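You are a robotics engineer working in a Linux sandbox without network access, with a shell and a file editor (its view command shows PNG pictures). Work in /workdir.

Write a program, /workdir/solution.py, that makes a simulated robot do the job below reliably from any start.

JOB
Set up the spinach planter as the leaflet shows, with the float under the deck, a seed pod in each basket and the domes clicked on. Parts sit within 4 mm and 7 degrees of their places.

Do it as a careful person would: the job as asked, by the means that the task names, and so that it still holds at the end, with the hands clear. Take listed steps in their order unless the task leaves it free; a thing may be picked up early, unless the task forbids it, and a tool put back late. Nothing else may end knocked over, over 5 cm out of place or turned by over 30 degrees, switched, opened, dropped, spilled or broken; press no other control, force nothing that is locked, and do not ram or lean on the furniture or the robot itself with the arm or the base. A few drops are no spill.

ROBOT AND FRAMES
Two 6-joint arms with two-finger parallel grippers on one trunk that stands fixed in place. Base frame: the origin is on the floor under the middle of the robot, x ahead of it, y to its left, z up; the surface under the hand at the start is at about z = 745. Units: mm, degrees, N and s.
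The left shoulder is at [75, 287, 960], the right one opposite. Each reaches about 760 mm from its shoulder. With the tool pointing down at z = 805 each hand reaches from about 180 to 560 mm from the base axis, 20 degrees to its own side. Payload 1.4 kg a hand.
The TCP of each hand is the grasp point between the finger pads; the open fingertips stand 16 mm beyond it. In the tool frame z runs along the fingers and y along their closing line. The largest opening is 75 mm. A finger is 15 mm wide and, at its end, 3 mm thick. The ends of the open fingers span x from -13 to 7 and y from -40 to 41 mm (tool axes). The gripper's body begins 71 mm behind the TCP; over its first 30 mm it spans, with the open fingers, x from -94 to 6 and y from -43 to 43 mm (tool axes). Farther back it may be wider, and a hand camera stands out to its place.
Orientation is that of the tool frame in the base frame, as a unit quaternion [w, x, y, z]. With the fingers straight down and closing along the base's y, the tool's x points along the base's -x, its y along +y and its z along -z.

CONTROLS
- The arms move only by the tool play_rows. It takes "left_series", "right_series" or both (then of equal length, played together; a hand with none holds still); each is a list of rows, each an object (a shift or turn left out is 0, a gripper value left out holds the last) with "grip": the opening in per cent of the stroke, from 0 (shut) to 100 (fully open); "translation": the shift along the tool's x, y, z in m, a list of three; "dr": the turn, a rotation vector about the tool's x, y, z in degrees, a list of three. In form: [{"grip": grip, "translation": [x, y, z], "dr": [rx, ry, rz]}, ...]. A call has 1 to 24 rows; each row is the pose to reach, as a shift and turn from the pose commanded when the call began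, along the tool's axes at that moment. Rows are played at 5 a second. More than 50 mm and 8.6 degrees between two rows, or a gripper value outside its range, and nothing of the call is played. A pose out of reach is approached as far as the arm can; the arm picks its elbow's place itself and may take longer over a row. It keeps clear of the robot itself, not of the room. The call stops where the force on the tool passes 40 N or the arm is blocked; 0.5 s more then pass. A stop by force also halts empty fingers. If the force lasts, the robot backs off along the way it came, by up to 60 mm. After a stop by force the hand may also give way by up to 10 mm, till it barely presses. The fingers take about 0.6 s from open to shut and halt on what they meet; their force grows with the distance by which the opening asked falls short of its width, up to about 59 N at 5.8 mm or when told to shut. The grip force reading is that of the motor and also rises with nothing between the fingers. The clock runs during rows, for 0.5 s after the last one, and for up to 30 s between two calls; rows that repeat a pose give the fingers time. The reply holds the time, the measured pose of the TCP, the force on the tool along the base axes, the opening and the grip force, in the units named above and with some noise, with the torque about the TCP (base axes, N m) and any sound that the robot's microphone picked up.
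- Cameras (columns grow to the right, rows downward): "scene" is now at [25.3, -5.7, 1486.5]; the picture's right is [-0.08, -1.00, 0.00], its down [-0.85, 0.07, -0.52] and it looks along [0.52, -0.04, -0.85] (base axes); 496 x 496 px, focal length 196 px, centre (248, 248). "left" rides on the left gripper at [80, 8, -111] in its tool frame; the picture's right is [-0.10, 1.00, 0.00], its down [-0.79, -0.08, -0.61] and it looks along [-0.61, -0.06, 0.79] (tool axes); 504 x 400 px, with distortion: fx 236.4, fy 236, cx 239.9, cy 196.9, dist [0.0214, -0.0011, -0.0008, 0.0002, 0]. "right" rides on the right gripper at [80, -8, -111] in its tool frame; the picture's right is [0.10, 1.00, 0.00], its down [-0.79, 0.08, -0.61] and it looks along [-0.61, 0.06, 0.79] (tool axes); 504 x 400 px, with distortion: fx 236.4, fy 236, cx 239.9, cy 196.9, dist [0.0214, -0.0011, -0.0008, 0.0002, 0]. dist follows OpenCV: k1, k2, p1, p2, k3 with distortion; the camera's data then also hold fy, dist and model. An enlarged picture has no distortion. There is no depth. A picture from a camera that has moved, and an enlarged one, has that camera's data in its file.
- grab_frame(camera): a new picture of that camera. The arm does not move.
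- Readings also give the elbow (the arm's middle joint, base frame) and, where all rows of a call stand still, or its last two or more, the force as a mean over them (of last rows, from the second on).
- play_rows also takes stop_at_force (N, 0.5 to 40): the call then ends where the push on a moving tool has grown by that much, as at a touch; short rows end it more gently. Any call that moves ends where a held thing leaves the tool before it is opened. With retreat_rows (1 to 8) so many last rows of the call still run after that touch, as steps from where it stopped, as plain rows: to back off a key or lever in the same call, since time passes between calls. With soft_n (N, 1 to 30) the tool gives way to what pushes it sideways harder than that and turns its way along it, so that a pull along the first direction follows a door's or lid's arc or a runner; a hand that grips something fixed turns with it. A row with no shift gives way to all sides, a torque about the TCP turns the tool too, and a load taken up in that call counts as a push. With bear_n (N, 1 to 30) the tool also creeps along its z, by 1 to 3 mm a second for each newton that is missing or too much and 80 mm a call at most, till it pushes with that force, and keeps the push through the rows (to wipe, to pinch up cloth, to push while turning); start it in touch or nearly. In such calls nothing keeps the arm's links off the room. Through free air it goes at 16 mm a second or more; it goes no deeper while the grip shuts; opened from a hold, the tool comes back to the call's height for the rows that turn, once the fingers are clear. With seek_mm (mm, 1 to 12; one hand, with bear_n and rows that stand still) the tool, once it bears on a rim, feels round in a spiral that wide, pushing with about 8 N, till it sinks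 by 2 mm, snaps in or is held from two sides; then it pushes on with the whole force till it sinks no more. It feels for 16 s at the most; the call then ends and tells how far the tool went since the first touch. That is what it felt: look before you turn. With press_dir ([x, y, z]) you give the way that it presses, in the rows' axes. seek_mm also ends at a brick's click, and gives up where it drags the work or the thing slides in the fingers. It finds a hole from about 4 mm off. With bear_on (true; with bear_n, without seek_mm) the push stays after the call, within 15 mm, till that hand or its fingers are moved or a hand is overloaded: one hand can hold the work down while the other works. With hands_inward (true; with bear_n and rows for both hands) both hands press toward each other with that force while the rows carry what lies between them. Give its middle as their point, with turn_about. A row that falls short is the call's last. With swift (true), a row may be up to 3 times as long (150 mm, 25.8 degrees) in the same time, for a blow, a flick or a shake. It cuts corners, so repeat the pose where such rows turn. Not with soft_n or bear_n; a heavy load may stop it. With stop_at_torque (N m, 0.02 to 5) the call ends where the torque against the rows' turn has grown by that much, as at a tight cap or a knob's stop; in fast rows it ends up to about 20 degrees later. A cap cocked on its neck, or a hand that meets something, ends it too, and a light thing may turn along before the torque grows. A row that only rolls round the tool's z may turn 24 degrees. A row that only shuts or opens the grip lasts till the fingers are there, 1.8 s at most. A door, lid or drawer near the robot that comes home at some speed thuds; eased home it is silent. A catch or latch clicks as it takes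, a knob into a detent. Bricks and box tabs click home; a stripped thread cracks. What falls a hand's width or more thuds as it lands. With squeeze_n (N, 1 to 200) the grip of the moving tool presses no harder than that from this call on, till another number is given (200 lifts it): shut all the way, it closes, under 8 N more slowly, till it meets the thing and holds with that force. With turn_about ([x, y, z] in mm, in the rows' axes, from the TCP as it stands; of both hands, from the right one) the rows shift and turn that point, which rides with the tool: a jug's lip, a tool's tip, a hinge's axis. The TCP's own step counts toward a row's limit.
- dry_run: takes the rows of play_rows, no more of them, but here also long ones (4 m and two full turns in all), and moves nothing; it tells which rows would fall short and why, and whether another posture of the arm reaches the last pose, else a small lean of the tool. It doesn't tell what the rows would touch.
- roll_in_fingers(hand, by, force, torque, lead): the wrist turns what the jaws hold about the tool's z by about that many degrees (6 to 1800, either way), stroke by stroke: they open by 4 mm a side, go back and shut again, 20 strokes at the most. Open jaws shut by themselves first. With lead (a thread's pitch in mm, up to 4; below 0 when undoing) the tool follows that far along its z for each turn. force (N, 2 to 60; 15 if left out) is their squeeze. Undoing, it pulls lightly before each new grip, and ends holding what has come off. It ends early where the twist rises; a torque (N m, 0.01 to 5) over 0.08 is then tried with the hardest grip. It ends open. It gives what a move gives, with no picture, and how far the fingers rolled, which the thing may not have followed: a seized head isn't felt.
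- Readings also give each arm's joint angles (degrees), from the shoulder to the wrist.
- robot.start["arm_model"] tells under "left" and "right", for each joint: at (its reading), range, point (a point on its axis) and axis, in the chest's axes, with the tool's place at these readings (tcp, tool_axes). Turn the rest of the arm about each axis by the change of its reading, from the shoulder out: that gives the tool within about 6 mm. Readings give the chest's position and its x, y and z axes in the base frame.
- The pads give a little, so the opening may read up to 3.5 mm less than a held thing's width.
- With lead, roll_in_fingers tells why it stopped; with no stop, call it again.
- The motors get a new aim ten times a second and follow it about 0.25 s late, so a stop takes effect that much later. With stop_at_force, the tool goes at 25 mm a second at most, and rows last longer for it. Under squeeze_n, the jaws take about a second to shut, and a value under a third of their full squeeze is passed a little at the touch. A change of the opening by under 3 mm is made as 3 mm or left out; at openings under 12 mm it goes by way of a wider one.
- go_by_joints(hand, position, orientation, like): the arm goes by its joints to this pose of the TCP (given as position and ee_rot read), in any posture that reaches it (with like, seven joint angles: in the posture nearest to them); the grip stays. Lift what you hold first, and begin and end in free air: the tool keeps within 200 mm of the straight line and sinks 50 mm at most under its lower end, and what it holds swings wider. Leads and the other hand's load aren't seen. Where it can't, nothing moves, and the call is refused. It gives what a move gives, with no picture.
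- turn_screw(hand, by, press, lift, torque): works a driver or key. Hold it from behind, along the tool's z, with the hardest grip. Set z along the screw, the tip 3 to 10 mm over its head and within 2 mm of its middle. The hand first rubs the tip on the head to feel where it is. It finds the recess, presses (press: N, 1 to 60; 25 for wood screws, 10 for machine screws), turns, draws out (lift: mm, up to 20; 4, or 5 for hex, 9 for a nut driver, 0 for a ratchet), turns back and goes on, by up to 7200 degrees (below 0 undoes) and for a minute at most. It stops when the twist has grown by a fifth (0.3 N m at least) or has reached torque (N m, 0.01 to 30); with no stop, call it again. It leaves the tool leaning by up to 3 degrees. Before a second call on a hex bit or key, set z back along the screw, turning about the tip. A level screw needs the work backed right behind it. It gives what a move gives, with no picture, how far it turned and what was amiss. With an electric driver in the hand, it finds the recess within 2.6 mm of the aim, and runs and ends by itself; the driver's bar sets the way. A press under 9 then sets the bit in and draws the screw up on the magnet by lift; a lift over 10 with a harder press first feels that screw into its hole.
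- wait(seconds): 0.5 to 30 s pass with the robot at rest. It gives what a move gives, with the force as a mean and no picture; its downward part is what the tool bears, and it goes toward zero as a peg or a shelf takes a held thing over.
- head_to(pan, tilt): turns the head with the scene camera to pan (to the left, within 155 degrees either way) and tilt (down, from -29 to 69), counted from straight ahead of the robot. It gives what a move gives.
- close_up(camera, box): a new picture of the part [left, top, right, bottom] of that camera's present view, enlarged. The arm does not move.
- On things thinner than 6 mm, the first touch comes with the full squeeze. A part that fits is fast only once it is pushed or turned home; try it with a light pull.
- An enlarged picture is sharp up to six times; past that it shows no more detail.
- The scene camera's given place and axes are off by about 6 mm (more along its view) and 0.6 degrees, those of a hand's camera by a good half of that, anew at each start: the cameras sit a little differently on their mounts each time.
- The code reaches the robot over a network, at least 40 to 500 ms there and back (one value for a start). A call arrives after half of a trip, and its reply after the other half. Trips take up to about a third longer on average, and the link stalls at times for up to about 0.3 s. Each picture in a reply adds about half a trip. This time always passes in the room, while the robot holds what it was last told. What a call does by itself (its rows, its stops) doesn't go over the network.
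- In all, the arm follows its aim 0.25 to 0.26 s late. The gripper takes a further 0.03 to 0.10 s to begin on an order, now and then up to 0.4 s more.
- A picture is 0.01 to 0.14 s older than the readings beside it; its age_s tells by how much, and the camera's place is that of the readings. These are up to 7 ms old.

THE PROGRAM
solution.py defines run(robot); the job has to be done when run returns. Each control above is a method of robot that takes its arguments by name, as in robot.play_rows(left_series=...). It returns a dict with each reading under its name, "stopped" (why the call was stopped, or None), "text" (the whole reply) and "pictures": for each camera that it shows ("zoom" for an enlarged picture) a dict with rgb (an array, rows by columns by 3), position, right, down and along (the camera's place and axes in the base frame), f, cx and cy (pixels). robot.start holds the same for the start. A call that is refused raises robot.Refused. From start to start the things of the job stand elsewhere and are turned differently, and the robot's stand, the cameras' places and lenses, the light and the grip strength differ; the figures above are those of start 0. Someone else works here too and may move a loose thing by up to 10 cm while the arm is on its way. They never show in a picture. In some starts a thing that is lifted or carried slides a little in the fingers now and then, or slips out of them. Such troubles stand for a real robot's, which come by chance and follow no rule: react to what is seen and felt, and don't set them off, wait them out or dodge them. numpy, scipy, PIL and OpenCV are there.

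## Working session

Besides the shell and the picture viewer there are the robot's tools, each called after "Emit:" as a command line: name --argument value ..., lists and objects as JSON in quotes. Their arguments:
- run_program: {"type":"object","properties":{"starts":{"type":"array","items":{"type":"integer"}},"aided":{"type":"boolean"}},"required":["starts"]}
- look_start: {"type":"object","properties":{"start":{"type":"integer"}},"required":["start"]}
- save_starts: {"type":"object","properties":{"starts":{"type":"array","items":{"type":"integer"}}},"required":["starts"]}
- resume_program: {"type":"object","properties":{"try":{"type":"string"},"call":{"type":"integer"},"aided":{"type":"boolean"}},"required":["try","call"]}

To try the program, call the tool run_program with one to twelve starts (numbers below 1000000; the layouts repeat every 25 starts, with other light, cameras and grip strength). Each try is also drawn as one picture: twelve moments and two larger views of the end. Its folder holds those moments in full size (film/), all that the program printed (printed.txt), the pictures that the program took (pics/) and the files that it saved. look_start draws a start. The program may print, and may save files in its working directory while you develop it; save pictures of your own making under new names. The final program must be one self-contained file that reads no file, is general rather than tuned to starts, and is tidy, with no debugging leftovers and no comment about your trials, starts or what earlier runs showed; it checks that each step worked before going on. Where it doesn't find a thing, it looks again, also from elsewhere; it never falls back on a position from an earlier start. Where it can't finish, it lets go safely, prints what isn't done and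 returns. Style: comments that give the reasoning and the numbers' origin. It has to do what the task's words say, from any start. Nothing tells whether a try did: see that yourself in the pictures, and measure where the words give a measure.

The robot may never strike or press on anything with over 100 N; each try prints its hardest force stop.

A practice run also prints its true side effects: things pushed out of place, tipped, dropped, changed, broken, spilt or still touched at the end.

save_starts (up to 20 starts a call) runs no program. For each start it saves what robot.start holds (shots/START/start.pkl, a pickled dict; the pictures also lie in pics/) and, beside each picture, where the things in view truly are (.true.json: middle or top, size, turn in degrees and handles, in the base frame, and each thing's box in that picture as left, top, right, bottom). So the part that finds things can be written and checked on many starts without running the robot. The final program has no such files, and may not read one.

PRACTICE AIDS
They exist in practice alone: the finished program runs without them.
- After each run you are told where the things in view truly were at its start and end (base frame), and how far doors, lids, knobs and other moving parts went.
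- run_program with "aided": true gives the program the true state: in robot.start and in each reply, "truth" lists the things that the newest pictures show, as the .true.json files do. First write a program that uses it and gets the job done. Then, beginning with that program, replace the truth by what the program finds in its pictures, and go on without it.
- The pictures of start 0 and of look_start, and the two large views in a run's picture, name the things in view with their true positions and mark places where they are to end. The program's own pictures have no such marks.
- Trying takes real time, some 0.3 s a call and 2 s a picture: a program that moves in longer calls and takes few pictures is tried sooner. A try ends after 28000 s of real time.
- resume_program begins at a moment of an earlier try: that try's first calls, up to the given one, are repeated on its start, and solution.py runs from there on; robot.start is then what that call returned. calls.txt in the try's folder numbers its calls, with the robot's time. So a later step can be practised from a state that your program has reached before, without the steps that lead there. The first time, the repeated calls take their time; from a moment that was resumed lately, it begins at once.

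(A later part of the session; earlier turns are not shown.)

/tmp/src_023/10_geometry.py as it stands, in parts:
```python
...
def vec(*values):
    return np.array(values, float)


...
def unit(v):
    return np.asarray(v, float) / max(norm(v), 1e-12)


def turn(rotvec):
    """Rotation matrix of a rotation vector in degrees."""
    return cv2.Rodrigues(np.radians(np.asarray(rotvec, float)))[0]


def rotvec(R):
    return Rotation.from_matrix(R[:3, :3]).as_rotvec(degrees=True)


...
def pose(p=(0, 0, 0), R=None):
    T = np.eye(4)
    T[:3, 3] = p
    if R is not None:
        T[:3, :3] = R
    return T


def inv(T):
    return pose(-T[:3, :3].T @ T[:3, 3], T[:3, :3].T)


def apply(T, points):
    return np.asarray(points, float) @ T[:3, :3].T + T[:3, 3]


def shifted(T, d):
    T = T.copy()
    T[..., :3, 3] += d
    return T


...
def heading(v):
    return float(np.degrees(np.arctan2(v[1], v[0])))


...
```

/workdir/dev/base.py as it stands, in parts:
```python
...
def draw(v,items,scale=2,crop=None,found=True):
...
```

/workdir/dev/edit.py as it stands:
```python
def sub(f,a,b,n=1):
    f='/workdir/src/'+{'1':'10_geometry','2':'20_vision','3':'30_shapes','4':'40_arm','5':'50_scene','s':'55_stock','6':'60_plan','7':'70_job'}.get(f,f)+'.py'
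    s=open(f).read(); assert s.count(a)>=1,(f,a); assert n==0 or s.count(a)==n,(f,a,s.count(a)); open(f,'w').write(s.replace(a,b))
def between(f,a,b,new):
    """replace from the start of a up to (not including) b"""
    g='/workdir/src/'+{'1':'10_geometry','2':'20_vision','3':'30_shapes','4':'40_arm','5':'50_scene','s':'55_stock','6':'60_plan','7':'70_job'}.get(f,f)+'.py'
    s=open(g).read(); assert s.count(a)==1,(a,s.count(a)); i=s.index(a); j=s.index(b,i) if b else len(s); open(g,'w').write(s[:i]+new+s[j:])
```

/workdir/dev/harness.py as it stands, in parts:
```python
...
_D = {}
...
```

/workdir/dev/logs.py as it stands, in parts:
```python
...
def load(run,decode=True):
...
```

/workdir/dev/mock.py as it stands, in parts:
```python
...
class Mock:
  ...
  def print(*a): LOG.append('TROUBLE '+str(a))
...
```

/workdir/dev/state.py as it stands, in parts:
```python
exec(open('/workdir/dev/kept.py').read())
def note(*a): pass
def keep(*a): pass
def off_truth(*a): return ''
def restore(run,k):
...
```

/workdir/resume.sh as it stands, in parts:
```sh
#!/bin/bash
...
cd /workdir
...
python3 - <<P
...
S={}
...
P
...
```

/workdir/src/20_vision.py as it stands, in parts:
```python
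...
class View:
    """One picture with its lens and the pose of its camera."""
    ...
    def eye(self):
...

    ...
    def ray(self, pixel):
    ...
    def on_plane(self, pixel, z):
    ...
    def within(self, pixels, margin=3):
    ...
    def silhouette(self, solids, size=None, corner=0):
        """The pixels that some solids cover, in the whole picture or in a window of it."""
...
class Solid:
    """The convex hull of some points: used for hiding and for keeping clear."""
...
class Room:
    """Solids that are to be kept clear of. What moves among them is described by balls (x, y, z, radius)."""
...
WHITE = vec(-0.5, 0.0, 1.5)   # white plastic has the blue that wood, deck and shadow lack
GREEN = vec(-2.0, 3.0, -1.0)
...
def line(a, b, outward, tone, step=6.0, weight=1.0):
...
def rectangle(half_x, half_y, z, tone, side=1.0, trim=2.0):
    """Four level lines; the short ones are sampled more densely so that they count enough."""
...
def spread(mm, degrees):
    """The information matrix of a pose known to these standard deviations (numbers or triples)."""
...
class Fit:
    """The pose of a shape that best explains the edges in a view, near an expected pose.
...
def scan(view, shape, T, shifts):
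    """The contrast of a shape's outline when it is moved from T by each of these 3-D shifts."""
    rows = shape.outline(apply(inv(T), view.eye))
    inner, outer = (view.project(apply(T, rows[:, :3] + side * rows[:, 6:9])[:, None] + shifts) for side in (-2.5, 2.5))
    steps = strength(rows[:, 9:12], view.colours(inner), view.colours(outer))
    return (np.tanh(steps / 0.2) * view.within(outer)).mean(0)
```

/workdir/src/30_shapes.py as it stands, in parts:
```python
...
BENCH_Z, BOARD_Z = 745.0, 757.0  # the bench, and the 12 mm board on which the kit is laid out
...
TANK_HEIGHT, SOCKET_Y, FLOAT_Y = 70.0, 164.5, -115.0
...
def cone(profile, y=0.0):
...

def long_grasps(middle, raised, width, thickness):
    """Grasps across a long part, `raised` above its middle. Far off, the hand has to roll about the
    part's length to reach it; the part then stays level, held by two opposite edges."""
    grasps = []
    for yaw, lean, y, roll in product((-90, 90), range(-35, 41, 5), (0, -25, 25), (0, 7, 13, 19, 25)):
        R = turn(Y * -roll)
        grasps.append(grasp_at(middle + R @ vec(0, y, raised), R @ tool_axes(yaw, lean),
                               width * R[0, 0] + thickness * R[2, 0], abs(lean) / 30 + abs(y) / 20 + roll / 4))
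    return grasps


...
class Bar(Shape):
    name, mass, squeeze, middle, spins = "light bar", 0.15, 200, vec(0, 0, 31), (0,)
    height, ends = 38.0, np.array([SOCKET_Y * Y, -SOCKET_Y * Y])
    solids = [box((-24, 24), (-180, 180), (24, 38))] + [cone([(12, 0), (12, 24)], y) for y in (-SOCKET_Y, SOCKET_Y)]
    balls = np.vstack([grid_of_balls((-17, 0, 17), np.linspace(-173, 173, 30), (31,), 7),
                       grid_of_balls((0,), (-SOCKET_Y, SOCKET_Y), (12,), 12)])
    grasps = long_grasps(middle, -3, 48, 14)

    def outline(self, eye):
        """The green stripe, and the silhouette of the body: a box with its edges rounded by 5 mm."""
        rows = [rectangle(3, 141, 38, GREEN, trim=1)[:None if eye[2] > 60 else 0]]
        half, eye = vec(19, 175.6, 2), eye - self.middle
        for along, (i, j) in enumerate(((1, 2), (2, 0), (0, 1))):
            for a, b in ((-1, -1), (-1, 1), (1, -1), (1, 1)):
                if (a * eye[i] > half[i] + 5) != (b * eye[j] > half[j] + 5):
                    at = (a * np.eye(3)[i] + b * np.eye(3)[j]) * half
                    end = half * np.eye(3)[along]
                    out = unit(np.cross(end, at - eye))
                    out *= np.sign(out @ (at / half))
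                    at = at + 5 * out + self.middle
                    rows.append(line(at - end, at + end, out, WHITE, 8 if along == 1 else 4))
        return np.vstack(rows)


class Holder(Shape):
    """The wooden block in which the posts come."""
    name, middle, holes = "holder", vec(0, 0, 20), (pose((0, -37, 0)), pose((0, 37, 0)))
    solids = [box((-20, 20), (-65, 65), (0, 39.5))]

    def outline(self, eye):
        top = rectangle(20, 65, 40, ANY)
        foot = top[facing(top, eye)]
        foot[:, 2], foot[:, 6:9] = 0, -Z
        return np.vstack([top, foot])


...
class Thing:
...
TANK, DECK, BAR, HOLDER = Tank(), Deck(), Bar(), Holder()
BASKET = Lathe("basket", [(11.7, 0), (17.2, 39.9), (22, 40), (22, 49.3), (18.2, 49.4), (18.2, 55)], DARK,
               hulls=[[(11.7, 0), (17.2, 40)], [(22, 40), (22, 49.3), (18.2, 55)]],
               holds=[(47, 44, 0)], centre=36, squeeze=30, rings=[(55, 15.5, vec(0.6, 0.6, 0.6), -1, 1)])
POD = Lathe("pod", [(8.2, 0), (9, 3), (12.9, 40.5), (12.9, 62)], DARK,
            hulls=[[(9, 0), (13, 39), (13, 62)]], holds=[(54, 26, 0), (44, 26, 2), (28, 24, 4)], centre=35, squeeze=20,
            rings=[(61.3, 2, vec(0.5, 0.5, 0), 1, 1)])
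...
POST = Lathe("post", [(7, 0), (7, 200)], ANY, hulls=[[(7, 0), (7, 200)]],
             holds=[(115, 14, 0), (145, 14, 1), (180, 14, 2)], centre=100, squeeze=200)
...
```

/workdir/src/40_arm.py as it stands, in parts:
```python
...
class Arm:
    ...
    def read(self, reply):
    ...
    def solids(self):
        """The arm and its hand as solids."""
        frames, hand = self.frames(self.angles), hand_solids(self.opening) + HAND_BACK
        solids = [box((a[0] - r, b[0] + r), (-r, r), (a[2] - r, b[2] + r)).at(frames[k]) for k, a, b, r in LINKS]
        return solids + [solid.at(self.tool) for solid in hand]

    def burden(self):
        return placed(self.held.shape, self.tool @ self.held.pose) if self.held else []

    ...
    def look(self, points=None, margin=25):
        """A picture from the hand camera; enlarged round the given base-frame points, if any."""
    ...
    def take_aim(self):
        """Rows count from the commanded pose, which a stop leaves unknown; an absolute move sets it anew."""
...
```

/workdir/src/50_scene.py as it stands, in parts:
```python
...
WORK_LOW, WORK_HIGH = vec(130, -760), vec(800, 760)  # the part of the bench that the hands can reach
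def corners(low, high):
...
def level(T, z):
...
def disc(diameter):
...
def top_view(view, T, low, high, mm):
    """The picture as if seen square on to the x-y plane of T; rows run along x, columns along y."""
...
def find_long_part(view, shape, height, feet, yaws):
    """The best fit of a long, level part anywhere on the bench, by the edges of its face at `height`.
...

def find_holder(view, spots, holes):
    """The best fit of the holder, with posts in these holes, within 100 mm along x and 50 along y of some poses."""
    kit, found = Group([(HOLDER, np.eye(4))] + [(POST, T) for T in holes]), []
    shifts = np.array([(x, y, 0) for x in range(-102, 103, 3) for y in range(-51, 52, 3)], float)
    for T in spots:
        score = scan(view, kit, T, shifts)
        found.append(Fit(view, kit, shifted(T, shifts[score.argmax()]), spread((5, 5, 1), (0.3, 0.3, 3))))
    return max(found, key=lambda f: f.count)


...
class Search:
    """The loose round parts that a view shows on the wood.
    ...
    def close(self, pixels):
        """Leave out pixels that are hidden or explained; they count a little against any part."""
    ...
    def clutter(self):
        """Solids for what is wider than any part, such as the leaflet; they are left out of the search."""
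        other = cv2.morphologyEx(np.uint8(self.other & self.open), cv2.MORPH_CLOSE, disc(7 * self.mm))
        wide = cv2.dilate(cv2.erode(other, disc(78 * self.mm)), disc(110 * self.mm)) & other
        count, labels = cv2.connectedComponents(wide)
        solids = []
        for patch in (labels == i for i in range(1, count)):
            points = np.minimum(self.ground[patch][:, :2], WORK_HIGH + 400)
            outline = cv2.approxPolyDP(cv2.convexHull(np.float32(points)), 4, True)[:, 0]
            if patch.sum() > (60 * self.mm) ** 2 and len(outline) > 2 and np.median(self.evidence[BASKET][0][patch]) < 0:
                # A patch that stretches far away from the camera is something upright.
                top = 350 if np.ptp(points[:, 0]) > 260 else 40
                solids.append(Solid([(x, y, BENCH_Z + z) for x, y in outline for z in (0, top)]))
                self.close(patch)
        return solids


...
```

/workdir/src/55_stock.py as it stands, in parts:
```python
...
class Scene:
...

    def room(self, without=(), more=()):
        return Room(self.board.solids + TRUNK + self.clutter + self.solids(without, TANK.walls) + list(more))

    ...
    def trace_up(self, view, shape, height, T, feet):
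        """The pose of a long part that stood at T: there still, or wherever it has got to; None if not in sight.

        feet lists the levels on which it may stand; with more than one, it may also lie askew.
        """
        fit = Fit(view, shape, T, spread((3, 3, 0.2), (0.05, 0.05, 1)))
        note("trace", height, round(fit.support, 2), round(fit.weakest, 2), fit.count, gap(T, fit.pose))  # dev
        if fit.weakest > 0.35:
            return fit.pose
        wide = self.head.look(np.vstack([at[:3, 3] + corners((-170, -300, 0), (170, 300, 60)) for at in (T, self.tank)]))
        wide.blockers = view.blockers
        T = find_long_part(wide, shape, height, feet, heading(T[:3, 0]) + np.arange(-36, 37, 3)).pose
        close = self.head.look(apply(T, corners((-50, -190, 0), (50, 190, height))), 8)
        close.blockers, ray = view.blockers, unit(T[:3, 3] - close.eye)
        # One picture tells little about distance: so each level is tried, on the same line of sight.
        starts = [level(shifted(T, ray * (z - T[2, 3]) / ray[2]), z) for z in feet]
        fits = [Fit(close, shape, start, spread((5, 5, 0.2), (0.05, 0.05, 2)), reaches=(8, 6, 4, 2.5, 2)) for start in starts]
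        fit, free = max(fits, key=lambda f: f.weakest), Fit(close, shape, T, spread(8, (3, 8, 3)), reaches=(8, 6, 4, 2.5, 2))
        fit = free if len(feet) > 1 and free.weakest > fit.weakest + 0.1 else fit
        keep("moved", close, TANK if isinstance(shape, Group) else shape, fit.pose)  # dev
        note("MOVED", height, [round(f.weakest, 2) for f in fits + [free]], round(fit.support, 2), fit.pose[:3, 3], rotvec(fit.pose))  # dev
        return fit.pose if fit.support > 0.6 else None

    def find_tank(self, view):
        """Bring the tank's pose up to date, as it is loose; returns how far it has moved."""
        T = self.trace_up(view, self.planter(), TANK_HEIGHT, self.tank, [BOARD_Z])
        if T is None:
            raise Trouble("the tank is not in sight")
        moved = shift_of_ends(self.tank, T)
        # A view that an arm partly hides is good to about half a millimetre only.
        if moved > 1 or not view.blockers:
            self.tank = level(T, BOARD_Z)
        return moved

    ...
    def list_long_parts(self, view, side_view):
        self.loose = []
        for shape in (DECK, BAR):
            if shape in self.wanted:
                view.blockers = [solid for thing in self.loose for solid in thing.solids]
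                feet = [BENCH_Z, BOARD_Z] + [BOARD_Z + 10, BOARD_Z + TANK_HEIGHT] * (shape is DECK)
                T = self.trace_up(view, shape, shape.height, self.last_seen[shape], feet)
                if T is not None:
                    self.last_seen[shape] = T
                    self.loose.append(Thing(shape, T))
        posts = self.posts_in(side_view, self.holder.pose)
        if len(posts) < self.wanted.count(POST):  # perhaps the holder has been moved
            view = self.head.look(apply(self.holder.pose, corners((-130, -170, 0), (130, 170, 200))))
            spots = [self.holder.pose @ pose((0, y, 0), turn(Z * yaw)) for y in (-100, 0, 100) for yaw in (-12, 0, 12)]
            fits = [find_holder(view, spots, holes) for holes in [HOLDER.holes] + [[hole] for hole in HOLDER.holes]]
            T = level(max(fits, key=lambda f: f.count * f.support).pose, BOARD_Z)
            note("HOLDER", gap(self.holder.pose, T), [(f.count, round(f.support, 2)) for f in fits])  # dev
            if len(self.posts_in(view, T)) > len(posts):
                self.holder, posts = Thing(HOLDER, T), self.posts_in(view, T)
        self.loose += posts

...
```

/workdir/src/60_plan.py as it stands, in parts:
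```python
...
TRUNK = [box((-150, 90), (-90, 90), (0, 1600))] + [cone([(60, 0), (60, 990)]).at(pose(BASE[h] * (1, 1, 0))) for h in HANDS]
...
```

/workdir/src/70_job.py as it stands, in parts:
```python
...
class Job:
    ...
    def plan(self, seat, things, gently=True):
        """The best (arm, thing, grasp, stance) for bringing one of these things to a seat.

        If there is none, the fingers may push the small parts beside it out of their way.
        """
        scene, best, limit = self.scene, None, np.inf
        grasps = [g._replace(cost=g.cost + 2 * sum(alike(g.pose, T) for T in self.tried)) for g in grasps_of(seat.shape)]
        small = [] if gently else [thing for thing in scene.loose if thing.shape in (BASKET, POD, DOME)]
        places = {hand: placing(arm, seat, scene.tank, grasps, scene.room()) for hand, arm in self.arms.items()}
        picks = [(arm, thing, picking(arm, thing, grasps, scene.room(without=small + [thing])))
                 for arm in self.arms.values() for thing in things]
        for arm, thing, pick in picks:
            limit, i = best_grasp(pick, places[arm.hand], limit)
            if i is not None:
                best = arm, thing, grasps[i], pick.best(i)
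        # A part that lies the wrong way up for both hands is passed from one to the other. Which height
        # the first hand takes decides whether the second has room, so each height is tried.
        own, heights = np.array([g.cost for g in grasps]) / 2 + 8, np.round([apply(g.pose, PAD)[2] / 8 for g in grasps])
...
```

View /tmp/a.png

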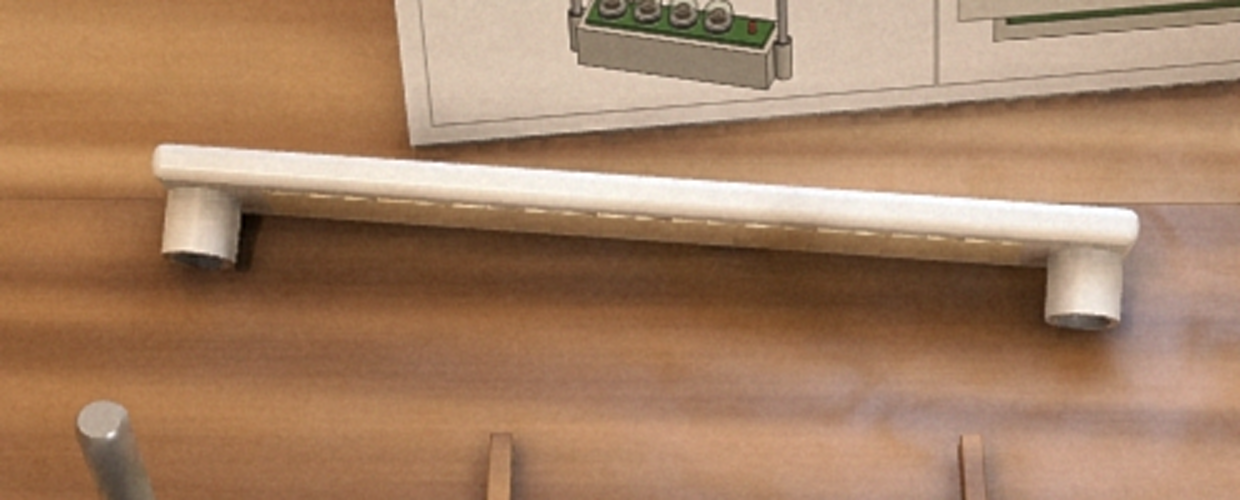

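```bash
cd /workdir && python3 - <<'E'
exec(open('/workdir/dev/edit.py').read())
sub('3','def long_grasps(middle, raised, width, thickness):','def long_grasps(middle, raised, width, thickness, rolls=(0, 7, 13, 19, 25)):')
sub('3','(0, -25, 25), (0, 7, 13, 19, 25)):','(0, -25, 25), rolls):')
between('3','    grasps = long_grasps(middle, -3, 48, 14)','class Holder(Shape):','''    # Fallen over, it rests on its sockets and one edge of its body, and is taken by the other edge.
    fallen = pose((-28, 0, 11), turn(Y * 66))
    grasps = long_grasps(middle, -3, 48, 14) + long_grasps(middle, 11, 48, 14, (90,))

    def outline(self, eye):
        """The green stripe, the sockets if they show, and the silhouette of the body: a box with its
        edges rounded by 5 mm. Its underside is in shadow, and so counts as background."""
        def lit(axis, side):
            return side * (eye - self.middle)[axis] > half[axis] + 5 and (axis, side) != (2, -1)

        rows, half = [rectangle(3, 141, 38, GREEN, trim=1)[:None if eye[2] > 60 else 0]], vec(19, 175.6, 2)
        for along, (i, j) in enumerate(((1, 2), (2, 0), (0, 1))):
            for a, b in product((-1, 1), repeat=2):
                if lit(i, a) != lit(j, b):
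                    at = (a * np.eye(3)[i] + b * np.eye(3)[j]) * half
                    end = half * np.eye(3)[along]
                    out = unit(np.cross(end, at + self.middle - eye))
                    out *= np.sign(out @ (at / half))
                    at = at + 5 * out + self.middle
                    rows.append(line(at - end, at + end, out, WHITE, 8 if along == 1 else 4))
        for foot, side in product(self.ends, (-1, 1)) if abs(eye[0]) > 2.5 * (eye[2] - 24) else ():
            out = side * unit(np.cross(Z, eye - foot))
            rows.append(line(foot + 12 * out, foot + 12 * out + 15 * Z, out, WHITE, 3))
        return np.vstack(rows)


''')
E
grep -n "def between" -A8 dev/edit.py; sed -n '/^class Bar/,/^class Rim/p' src/30_shapes.py | tail -22
```

```text
4:def between(f,a,b,new):
5-    """replace from the start of a up to (not including) b"""
6-    g='/workdir/src/'+{'1':'10_geometry','2':'20_vision','3':'30_shapes','4':'40_arm','5':'50_scene','s':'55_stock','6':'60_plan','7':'70_job'}.get(f,f)+'.py'
7-    s=open(g).read(); assert s.count(a)==1,(a,s.count(a)); i=s.index(a); j=s.index(b,i) if b else len(s); open(g,'w').write(s[:i]+new+s[j:])
                    out *= np.sign(out @ (at / half))
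                    at = at + 5 * out + self.middle
                    rows.append(line(at - end, at + end, out, WHITE, 8 if along == 1 else 4))
        for foot, side in product(self.ends, (-1, 1)) if abs(eye[0]) > 2.5 * (eye[2] - 24) else ():
            out = side * unit(np.cross(Z, eye - foot))
            rows.append(line(foot + 12 * out, foot + 12 * out + 15 * Z, out, WHITE, 3))
        return np.vstack(rows)


class Holder(Shape):
    """The wooden block in which the posts come."""
    name, middle, holes = "holder", vec(0, 0, 20), (pose((0, -37, 0)), pose((0, 37, 0)))
    solids = [box((-20, 20), (-65, 65), (0, 39.5))]

    def outline(self, eye):
        top = rectangle(20, 65, 40, ANY)
        foot = top[facing(top, eye)]
        foot[:, 2], foot[:, 6:9] = 0, -Z
        return np.vstack([top, foot])


class Rim(Shape):
```

```bash
cd /workdir && python3 - <<'E'
exec(open('/workdir/dev/edit.py').read())
sub('2','''    return (np.tanh(steps / 0.2) * view.within(outer)).mean(0)''','''    u, v = np.moveaxis(np.clip(outer, 0, view.size - 1).astype(int), -1, 0)
    return (np.tanh(steps / 0.2) * view.within(outer) * (view.silhouette(view.blockers)[v, u] == 0)).mean(0)''')
sub('5','''def find_holder(view, spots, holes):''','''def find_fallen_bar(view, T):
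    """The best fit of the light bar where it has fallen over, either way, within 120 mm of T."""
    shifts, found = np.array([(x, y, 0) for x in range(-120, 121, 3) for y in range(-120, 121, 8)], float), []
    for way in (0, 180):
        starts = [level(T, BOARD_Z) @ pose(R=turn(Z * (way + yaw))) @ BAR.fallen for yaw in range(-30, 31, 2)]
        scores = np.array([scan(view, BAR, start, shifts) for start in starts])
        i, k = np.unravel_index(scores.argmax(), scores.shape)
        found.append(Fit(view, BAR, shifted(starts[i], shifts[k]), spread((10, 10, 1), (0.3, 2, 3)), reaches=(8, 6, 4, 2.5, 2)))
    return max(found, key=lambda f: f.support + f.weakest)


def find_holder(view, spots, holes):''')
between('s','''        T = find_long_part(wide, shape, height, feet''','''    def find_tank(self, view):''','''        anew = find_long_part(wide, shape, height, feet, heading(T[:3, 0]) + np.arange(-36, 37, 3)).pose
        fit = self.closer(shape, height, anew, np.eye(4), feet, view.blockers)
        if shape is BAR and fit.weakest < 0.7:
            anew = find_fallen_bar(wide, T).pose @ inv(BAR.fallen)
            fit = max(fit, self.closer(BAR, height, anew, BAR.fallen, feet, view.blockers), key=lambda f: f.support + f.weakest)
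        return fit.pose if fit.support > 0.6 else None

    def closer(self, shape, height, T, posture, feet, blockers):
        """The best fit of a long part in an enlarged picture, near T @ posture."""
        view = self.head.look(apply(T, corners((-50, -190, 0), (50, 190, height))), 8)
        view.blockers, ray, reaches = blockers, unit(T[:3, 3] - view.eye), (8, 6, 4, 2.5, 2)
        # One picture tells little about distance: so each level is tried, on the same line of sight.
        starts = [level(shifted(T, ray * (z - T[2, 3]) / ray[2]), z) @ posture for z in feet]
        fits = [Fit(view, shape, start, spread((5, 5, 0.2), (0.05, 0.05, 2)), reaches=reaches) for start in starts]
        fit, free = max(fits, key=lambda f: f.weakest), Fit(view, shape, T @ posture, spread(8, (3, 8, 3)), reaches=reaches)
        fit = free if len(feet) > 1 and free.weakest > fit.weakest + 0.1 else fit
        keep("moved", view, TANK if isinstance(shape, Group) else shape, fit.pose)  # dev
        note("MOVED", height, [round(f.weakest, 2) for f in fits + [free]], round(fit.support, 2), fit.pose[:3, 3], rotvec(fit.pose), shape is BAR and off_truth(BAR, fit.pose))  # dev
        return fit

''')
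sub('s','''                view.blockers = [solid for thing in self.loose for solid in thing.solids]
''','''                view.blockers = self.solids() if shape is BAR else []
''')
between('5','''        for patch in (labels == i for i in range(1, count)):''','''        return solids


class Head''','''        dark = self.evidence[BASKET][0] > 0  # a basket or pod may lie right beside it
        for patch in (labels == i for i in range(1, count)):
            pale = cv2.morphologyEx(np.uint8(patch & ~dark), cv2.MORPH_OPEN, disc(7 * self.mm)) > 0
            if patch.sum() > (60 * self.mm) ** 2 and pale.sum() > patch.sum() / 4 and dark[patch].mean() < 0.5:
                points = np.minimum(self.view.on_plane(np.argwhere(pale)[:, ::-1], BENCH_Z)[:, :2], WORK_HIGH + 400)
                outline = cv2.approxPolyDP(cv2.convexHull(np.float32(points)), 2, True)[:, 0]
                # A patch that stretches far away from the camera is something upright.
                top = 350 if np.ptp(points[:, 0]) > 260 else 40
                solids.append(Solid([(x, y, BENCH_Z + z) for x, y in outline for z in (0, top)]))
                self.close(patch)
''')
E
cat > /tmp/t4.py <<'E'
exec(open('/workdir/dev/state.py').read())
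import time
job,seat=restore('025_start50',16); sc=job.scene
L=load('025_start50',False)
st=pickle.load(open('/workdir/runs/025_start50/state16.pkl','rb'))
def V(n):
    p=dict(list(L[n][2]['pictures'].values())[0]); p['rgb']=cv2.imdecode(p['rgb'],1)
    v=View(p); v.pose=st['correction']@v.given; return v
sc.loose=[]
v=V(802); v.blockers=sc.solids(); t=time.time()
f=find_fallen_bar(v,sc.last_seen[BAR]); print(time.time()-t,f.support,f.weakest,apply(f.pose,(0,0,19)),rotvec(f.pose),apply(st['M'],(580,0,777)))
v=V(905); v.blockers=sc.solids()
f=Fit(v,BAR,f.pose,spread((5,5,0.2),(0.05,0.05,2)),reaches=(8,6,4,2.5,2)); print(f.support,f.weakest,apply(f.pose,(0,0,19)),rotvec(f.pose))
cv2.imwrite('/tmp/a.png',draw(v,[(BAR,f.pose)],2.4)[380:800,:,::-1])
thing=Thing(BAR,f.pose); sc.loose=[thing]
def note(*a): print(*a)
job.plan(seat,[thing])
T=pose(thing.middle,turn(Z*180))@pose(-thing.middle)@f.pose; thing=Thing(BAR,T); sc.loose=[thing]
job.plan(seat,[thing])
E
python3 /tmp/t4.py
```

```text
3.4215493202209473 0.8909090909090909 0.428787193145348 [589.12  16.13 775.78] [ 2.84 66.02 -4.38] [585.83  16.66 777.  ]
0.8909090909090909 0.44970218164076725 [588.51  15.04 775.81] [ 2.85 66.02 -4.39]
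plan left 33.2 [599.44  14.09 780.68] tilt 66 q [ -24.   64.   58.   34.    8. -106.] 34 hold [-11.   0.  31.] 90Traceback (most recent call last):
  File "/tmp/t4.py", line 19, in <module>
    job.plan(seat,[thing])
    ~~~~~~~~^^^^^^^^^^^^^^
  File "/workdir/src/70_job.py", line 232, in plan
    return self.plan(seat, things, False)
           ~~~~~~~~~^^^^^^^^^^^^^^^^^^^^^
  File "/workdir/src/70_job.py", line 234, in plan
    raise Trouble(f"no way to bring a {seat.shape.name} to its place")
Trouble: no way to bring a light bar to its place
```

View /tmp/a.png

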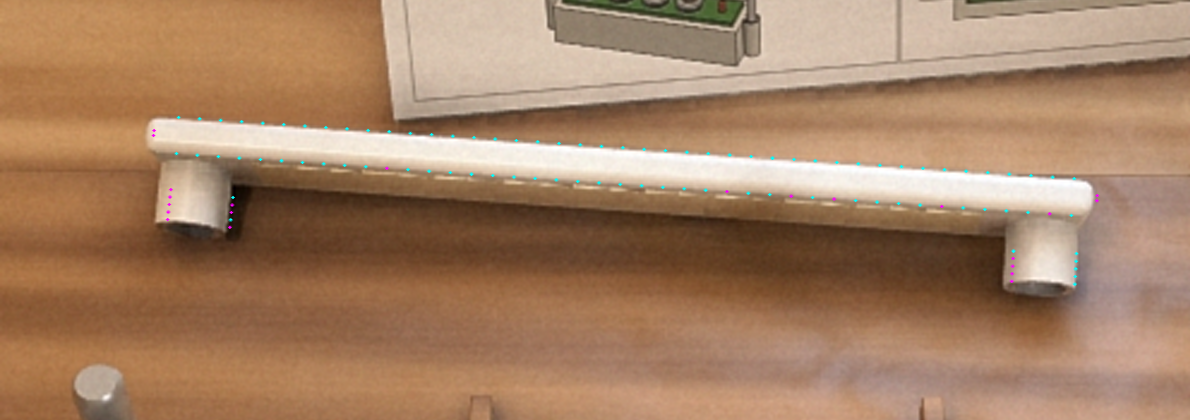

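```bash
cd /workdir && python3 - <<'E'
exec(open('/workdir/dev/edit.py').read())
sub('3','pose((-28, 0, 11), turn(Y * 66))','pose((-28, 0, 12.4), turn(Y * 66))')
sub('3','line(foot + 12 * out, foot + 12 * out + 15 * Z, out, WHITE, 3)','line(foot + 14 * out, foot + 14 * out + 15 * Z, out, WHITE, 3)')
sub('3','[cone([(12, 0), (12, 24)], y) for y in (-SOCKET_Y, SOCKET_Y)]','[cone([(14, 0), (14, 24)], y) for y in (-SOCKET_Y, SOCKET_Y)]')
E
python3 /tmp/t4.py 2>&1 | head -3
cat > /tmp/t5.py <<'E'
exec(open('/workdir/dev/state.py').read())
import os
ims=[]
for run in ['025_start62','024_start37','025_start50','025_start51','025_start53','025_start54','025_start56','024_start25','024_start27','024_start32','024_start33','024_start34']:
    job,seat=restore(run,0); sc=job.scene
    L=load(run,False); st=pickle.load(open('/workdir/runs/%s/state00.pkl'%run,'rb'))
    ns=[n for n,(name,k,r) in enumerate(L[:25]) if name=='close_up'][2:5]
    old=sc.clutter; sc.clutter=[]; sc.loose=[t for t in sc.loose if t.shape in (DECK,BAR,POST)]; vs=[]
    for n in ns:
        p=dict(list(L[n][2]['pictures'].values())[0]); p['rgb']=cv2.imdecode(p['rgb'],1)
        v=View(p); v.pose=st['correction']@v.given; vs.append(v)
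        sc.clutter+=Search(v,sc.board,sc.solids()+sc.clutter).clutter()
    W=np.zeros((270,760,3),np.uint8)
    for v,(a,b) in zip(vs,((200,760),(-240,200),(-760,-240))):
        W[:,(760-b)//2:(760-a)//2]=top_view(v,pose(745*Z),(260,a),(800,b),2.0)[::-1,::-1]
    for cs,col in ((old,(255,0,255)),(sc.clutter,(0,255,255))):
        for c in cs: cv2.polylines(W,[np.int32(np.column_stack([(760-c.points[::2,1])/2,(800-c.points[::2,0])/2]))],True,col,1)
    ims.append(W[:170,60:700]); print(run,len(old),len(sc.clutter))
cv2.imwrite('/tmp/a.png',np.hstack([np.vstack(ims[:6]),np.vstack(ims[6:])])[...,::-1])
E
python3 /tmp/t5.py
```

```text
3.46165132522583 1.0 0.9999999999999967 [587.77  17.31 777.69] [ 2.87 65.8  -4.3 ] [585.83  16.66 777.  ]
1.0 0.9999999999999984 [587.16  17.11 777.72] [ 2.87 65.8  -4.29]
plan left 33.3 [598.07  16.17 782.63] tilt 66 q [ -23.   63.   59.   34.    8. -106.] 34 hold [-11.   0.  31.] 90
025_start62 4 4
024_start37 4 4
025_start50 4 4
025_start51 5 5
025_start53 5 5
025_start54 3 3
025_start56 4 4
024_start25 4 4
024_start27 3 3
024_start32 5 5
024_start33 3 3
024_start34 4 4
```

View /tmp/a.png

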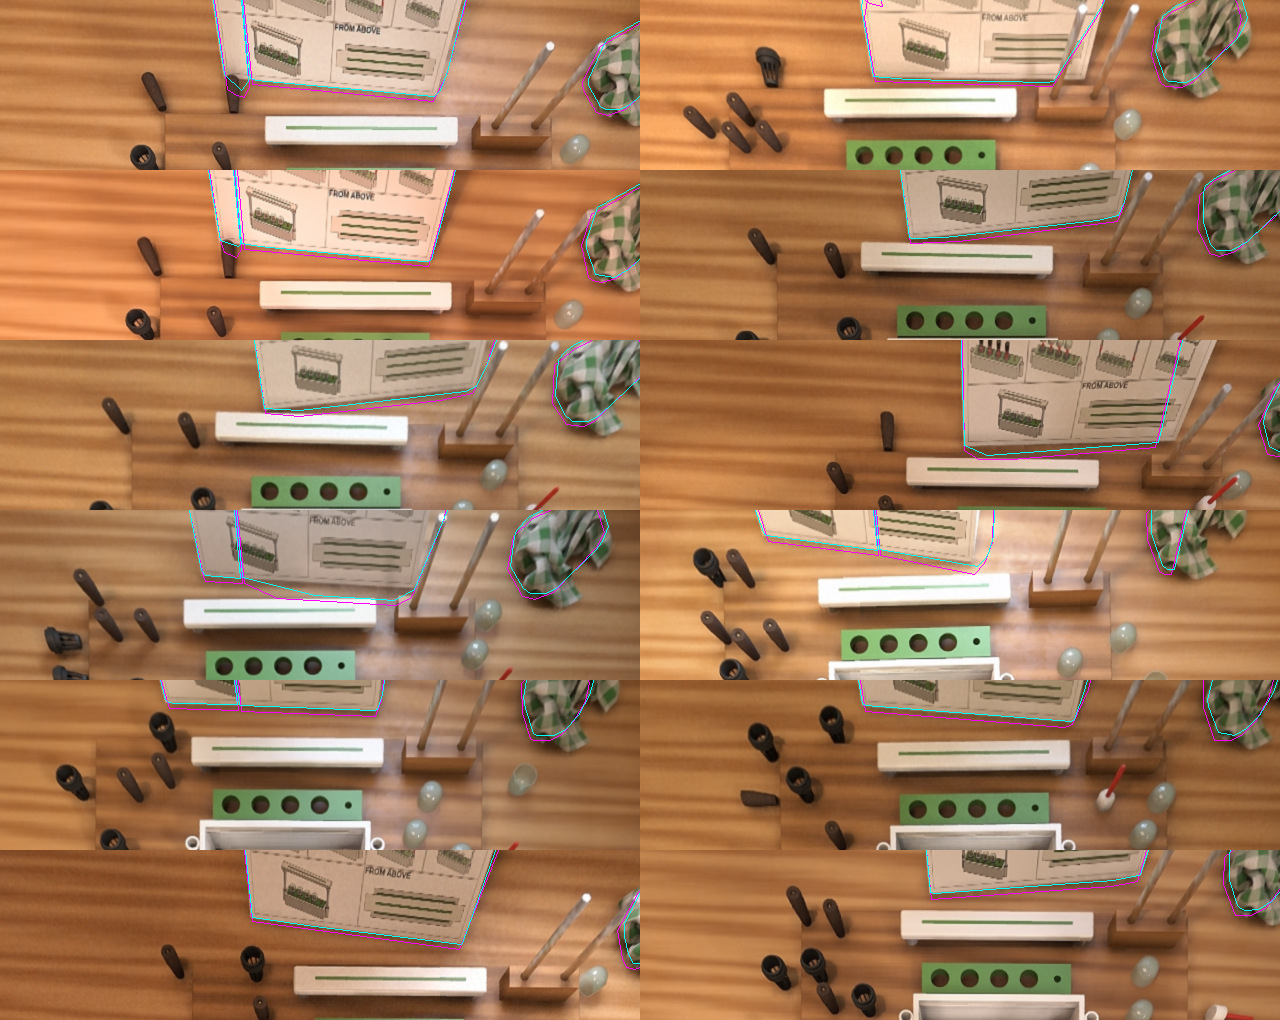

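```bash
cd /workdir && cat > /tmp/t6.py <<'E'
exec(open('/workdir/dev/state.py').read())
ims=[]
for run in ['025_start62','024_start37']:
    job,seat=restore(run,0); sc=job.scene
    L=load(run,False); st=pickle.load(open('/workdir/runs/%s/state00.pkl'%run,'rb'))
    n=[n for n,(name,k,r) in enumerate(L[:25]) if name=='close_up'][2]
    sc.loose=[t for t in sc.loose if t.shape in (DECK,BAR,POST)]
    p=dict(list(L[n][2]['pictures'].values())[0]); p['rgb']=cv2.imdecode(p['rgb'],1)
    v=View(p); v.pose=st['correction']@v.given
    s=Search(v,sc.board,sc.solids())
    g=lambda m: np.uint8(m*255)[...,None].repeat(3,-1)
    ims.append(np.hstack([cv2.resize(a[90:190,420:],None,fx=4,fy=4,interpolation=cv2.INTER_NEAREST) for a in (v.rgb,g(s.other&s.open),g((s.evidence[BASKET][0]+1)/2))]))
    print(s.mm)
cv2.imwrite('/tmp/a.png',np.vstack(ims)[...,::-1])
E
python3 /tmp/t6.py
```

```text
0.7176890718679744
0.6007515912633411
```

View /tmp/a.png

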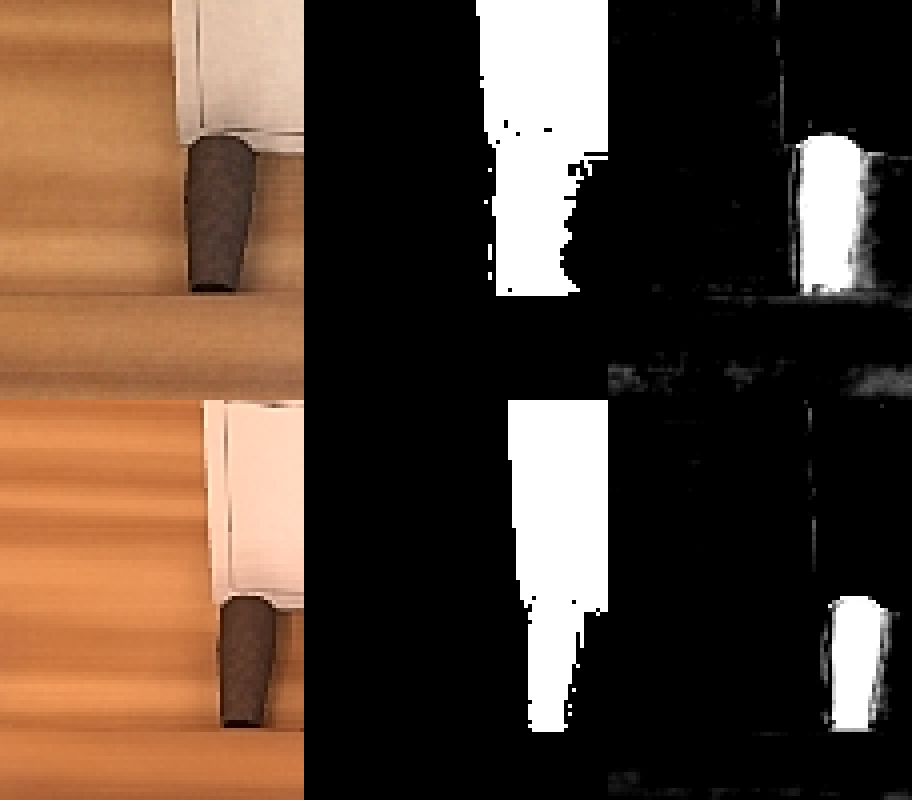

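```bash
cd /workdir && python3 - <<'E'
exec(open('/workdir/dev/edit.py').read())
between('5','''        dark = self.evidence[BASKET][0] > 0  # a basket''','''                outline = cv2.approxPolyDP''','''        dark = np.uint8(self.evidence[BASKET][0] > 0)
        beside = cv2.dilate(cv2.erode(dark, disc(17 * self.mm)), disc(40 * self.mm)) > 0  # a basket or pod, with its shadow
        for patch in (labels == i for i in range(1, count)):
            if (patch & ~beside).sum() > (60 * self.mm) ** 2 and dark[patch].mean() < 0.5:
                points = np.minimum(self.view.on_plane(np.argwhere(patch & ~beside)[:, ::-1], BENCH_Z)[:, :2], WORK_HIGH + 400)
''')
E
python3 /tmp/t5.py | tr '\n' ';'; python3 - <<'E'
import cv2
im=cv2.imread('/tmp/a.png'); cv2.imwrite('/tmp/a.png',im[:510])
E
```

```text
025_start62 4 4;024_start37 4 4;025_start50 4 4;025_start51 5 5;025_start53 5 5;025_start54 3 3;025_start56 4 4;024_start25 4 4;024_start27 3 3;024_start32 5 5;024_start33 3 3;024_start34 4 4;
```

View /tmp/a.png

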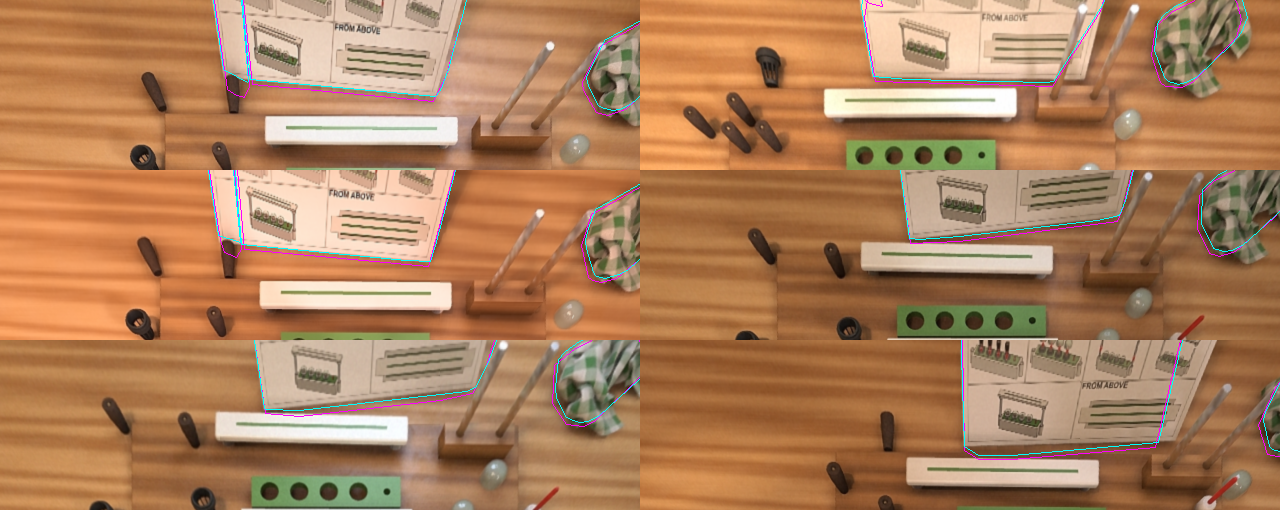

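```bash
cd /workdir && python3 - <<'E'
exec(open('/workdir/dev/edit.py').read())
sub('s','''    def room(self, without=(), more=()):
        return Room(self.board.solids + TRUNK + self.clutter + self.solids(without, TANK.walls) + list(more))''','''    def room(self, without=(), more=(), clutter_back=0):
        clutter = [solid.at(pose(clutter_back * X)) for solid in self.clutter]
        return Room(self.board.solids + TRUNK + clutter + self.solids(without, TANK.walls) + list(more))''')
sub('7','''        If there is none, the fingers may push the small parts beside it out of their way.
''','''        If there is none, the fingers may push the small parts beside it out of their way, and come
        20 mm into the upright wall that stands for the leaflet, which truly leans back.
''')
sub('7','scene.room(without=small + [thing])))','scene.room(small + [thing], clutter_back=0 if gently else 20)))')
E
cat > /tmp/t7.py <<'E'
exec(open('/workdir/dev/state.py').read())
run='025_start62'
job,seat=restore(run,0); sc=job.scene
L=load(run,False); st=pickle.load(open('/workdir/runs/%s/state00.pkl'%run,'rb'))
ns=[n for n,(name,k,r) in enumerate(L[:25]) if name=='close_up'][2:5]
sc.clutter=[]; sc.loose=[t for t in sc.loose if t.shape in (DECK,BAR,POST)]
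for n in ns:
    p=dict(list(L[n][2]['pictures'].values())[0]); p['rgb']=cv2.imdecode(p['rgb'],1)
    v=View(p); v.pose=st['correction']@v.given
    sc.clutter+=Search(v,sc.board,sc.solids()+sc.clutter).clutter()
C=sc.clutter
job,seat=restore(run,9); sc=job.scene; sc.clutter=C
f='/workdir/runs/%s/state09.pkl'%run; st=pickle.load(open(f,'rb')); st['clutter']=[s.points for s in C]; pickle.dump(st,open(f,'wb'))
def note(*a): print(*a)
pod=[t for t in sc.loose if t.shape is POD][0]
job.plan(seat,[pod]); job.plan(seat,[pod],False)
E
python3 /tmp/t7.py
cat > /tmp/extra.py <<'E'
_ds = dev_start
def dev_start(job):
    r = _ds(job)
    for a in job.arms.values(): a.read(job.robot.start); a.aim_known = False; a.take_aim()
    return r
_ONLY = lambda job, k, seat: k == _D['k']
E
./resume.sh "025_start50:16 025_start62:9" /tmp/extra.py
```

```text
plan left 18.2 [600.32 169.95 757.16] tilt 84 q [-17.  53.  83.   9. -12. -16.] 44 hold [-2.6  0.  26.5] 120
plan left 18.2 [600.32 169.95 757.16] tilt 84 q [-17.  53.  83.   9. -12. -16.] 44 hold [-2.6  0.  26.5] 120
025_start50 call 777 clock 1064.9
025_start62 call 351 clock 533.0
```

Emit:
resume_program --try "025_start50" --call 797 --aided true

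```text
start 50: the program ran to its end; ended at 1323 s after 217 calls; force stops 0; side effects: none; picture: runs/026_start50/film.png
truly, at the start (base frame, mm): water float middle [438.0, -433.0, 792.0], turned 54.0 degrees; planter deck middle [466.0, -30.0, 775.0], turned -90.0 degrees; net basket middle [419.0, 388.0, 772.0], turned 54.0 degrees; spinach seed pod middle [572.0, 224.0, 788.0], turned -98.0 degrees; net basket middle [373.0, 297.0, 784.0], turned 168.0 degrees; spinach seed pod middle [608.0, 366.0, 776.0], turned -117.0 degrees; net basket middle [343.0, 195.0, 784.0], turned -90.0 degrees; spinach seed pod middle [339.0, 361.0, 776.0], turned -12.0 degrees; net basket middle [437.0, 196.0, 784.0], turned 77.0 degrees; spinach seed pod middle [279.0, 240.0, 776.0], turned -165.0 degrees; lamp post middle [566.0, -278.0, 857.0], turned -90.0 degrees; lamp post middle [566.0, -352.0, 857.0], turned -90.0 degrees; grow light bar middle [580.0, -3.0, 776.0], turned 89.0 degrees; grow dome middle [432.0, -291.0, 774.0], turned 20.0 degrees; grow dome middle [325.0, -444.0, 762.0], turned 106.0 degrees; grow dome middle [326.0, -339.0, 774.0], turned 171.0 degrees
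truly, at the end (base frame, mm): water float middle [390.0, -133.0, 808.0], turned 89.0 degrees; planter deck middle [379.0, -18.0, 827.0], turned -85.0 degrees; net basket middle [383.0, -80.0, 822.0], turned 17.0 degrees; spinach seed pod middle [372.0, 34.0, 830.0], turned -143.0 degrees; net basket middle [378.0, -22.0, 822.0], turned -174.0 degrees; spinach seed pod middle [370.0, 88.0, 830.0], turned 155.0 degrees; net basket middle [370.0, 88.0, 822.0], turned -100.0 degrees; spinach seed pod middle [382.0, -80.0, 830.0], turned -43.0 degrees; net basket middle [373.0, 34.0, 822.0], turned 77.0 degrees; spinach seed pod middle [379.0, -23.0, 830.0], turned -161.0 degrees; lamp post middle [393.0, -181.0, 877.0], turned -142.0 degrees; lamp post middle [366.0, 146.0, 877.0], turned -29.0 degrees; grow light bar middle [523.0, -164.0, 776.0], turned 49.0 degrees; grow dome middle [373.0, 34.0, 861.0], turned 51.0 degrees; grow dome middle [370.0, 88.0, 861.0], turned -96.0 degrees; grow dome middle [378.0, -22.0, 861.0], turned -10.0 degrees
 in sight; trying again
no light bar is in sight; trying again
no light bar is in sight; trying again
no light bar is in sight; trying again
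no light bar is in sight; trying again
no light bar is in sight; trying again
no light bar is in sight; trying again
no light bar is in sight; trying again
no light bar is in sight; trying again
no light bar is in sight; trying again
no light bar is in sight; trying again
no light bar is in sight; trying again
no light bar is in sight; trying again
no light bar is in sight; trying again
Giving up: a light bar is still not in its place.
Not done: light bar
```

Emit:
resume_program --try "025_start62" --call 351 --aided true

```text
start 62: the program ran to its end; ended at 623 s after 49 calls; force stops 0; side effects: none; picture: runs/027_start62/film.png
truly, at the start (base frame, mm): water float middle [335.0, -386.0, 804.0], turned 51.0 degrees; planter deck middle [416.0, -80.0, 775.0], turned -90.0 degrees; net basket middle [458.0, 326.0, 772.0], turned 113.0 degrees; spinach seed pod middle [361.0, 330.0, 776.0], turned 69.0 degrees; net basket middle [250.0, 276.0, 784.0], turned 120.0 degrees; spinach seed pod middle [457.0, 178.0, 788.0], turned -98.0 degrees; net basket middle [280.0, 166.0, 784.0], turned 78.0 degrees; spinach seed pod middle [599.0, 167.0, 757.0], turned 93.0 degrees; net basket middle [361.0, 216.0, 784.0], turned -164.0 degrees; spinach seed pod middle [604.0, 318.0, 757.0], turned 87.0 degrees; lamp post middle [516.0, -402.0, 857.0], turned -90.0 degrees; grow light bar middle [511.0, -80.0, 776.0], turned -90.0 degrees; grow dome middle [299.0, -478.0, 769.0], turned 61.0 degrees; grow dome middle [400.0, -440.0, 774.0], turned -117.0 degrees; grow dome middle [262.0, -392.0, 774.0], turned -123.0 degrees; grow dome middle [498.0, -504.0, 762.0], turned -166.0 degrees
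truly, at the end (base frame, mm): water float middle [316.0, -196.0, 808.0], turned 96.0 degrees; planter deck middle [315.0, -81.0, 827.0], turned -90.0 degrees; net basket middle [315.0, -141.0, 822.0], turned 82.0 degrees; spinach seed pod middle [316.0, -141.0, 830.0], turned 51.0 degrees; net basket middle [316.0, -86.0, 822.0], turned 92.0 degrees; spinach seed pod middle [317.0, -87.0, 830.0], turned -135.0 degrees; net basket middle [315.0, 26.0, 822.0], turned 45.0 degrees; spinach seed pod middle [315.0, 27.0, 830.0], turned 78.0 degrees; net basket middle [316.0, -30.0, 822.0], turned 161.0 degrees; spinach seed pod middle [316.0, -30.0, 830.0], turned -28.0 degrees; lamp post middle [516.0, -328.0, 857.0], turned -90.0 degrees; lamp post middle [516.0, -402.0, 857.0], turned -90.0 degrees; grow light bar middle [511.0, -80.0, 776.0], turned -90.0 degrees; grow dome middle [299.0, -478.0, 769.0], turned 61.0 degrees; grow dome middle [400.0, -440.0, 774.0], turned -117.0 degrees; grow dome middle [262.0, -392.0, 774.0], turned -123.0 degrees
Traceback (most recent call last):
  File "solution.py", line 2610, in run
    try: _run(_D['R'])
         ~~~~^^^^^^^^^
  File "solution.py", line 2497, in run
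    for seat in job.seats():
                ~~~~~~~~~^^
  File "solution.py", line 2429, in seats
    left, right = (apply(T, POST.height * Z) for T in fitted(POST))
    ^^^^^^^^^^^
ValueError: not enough values to unpack (expected 2, got 0)
```

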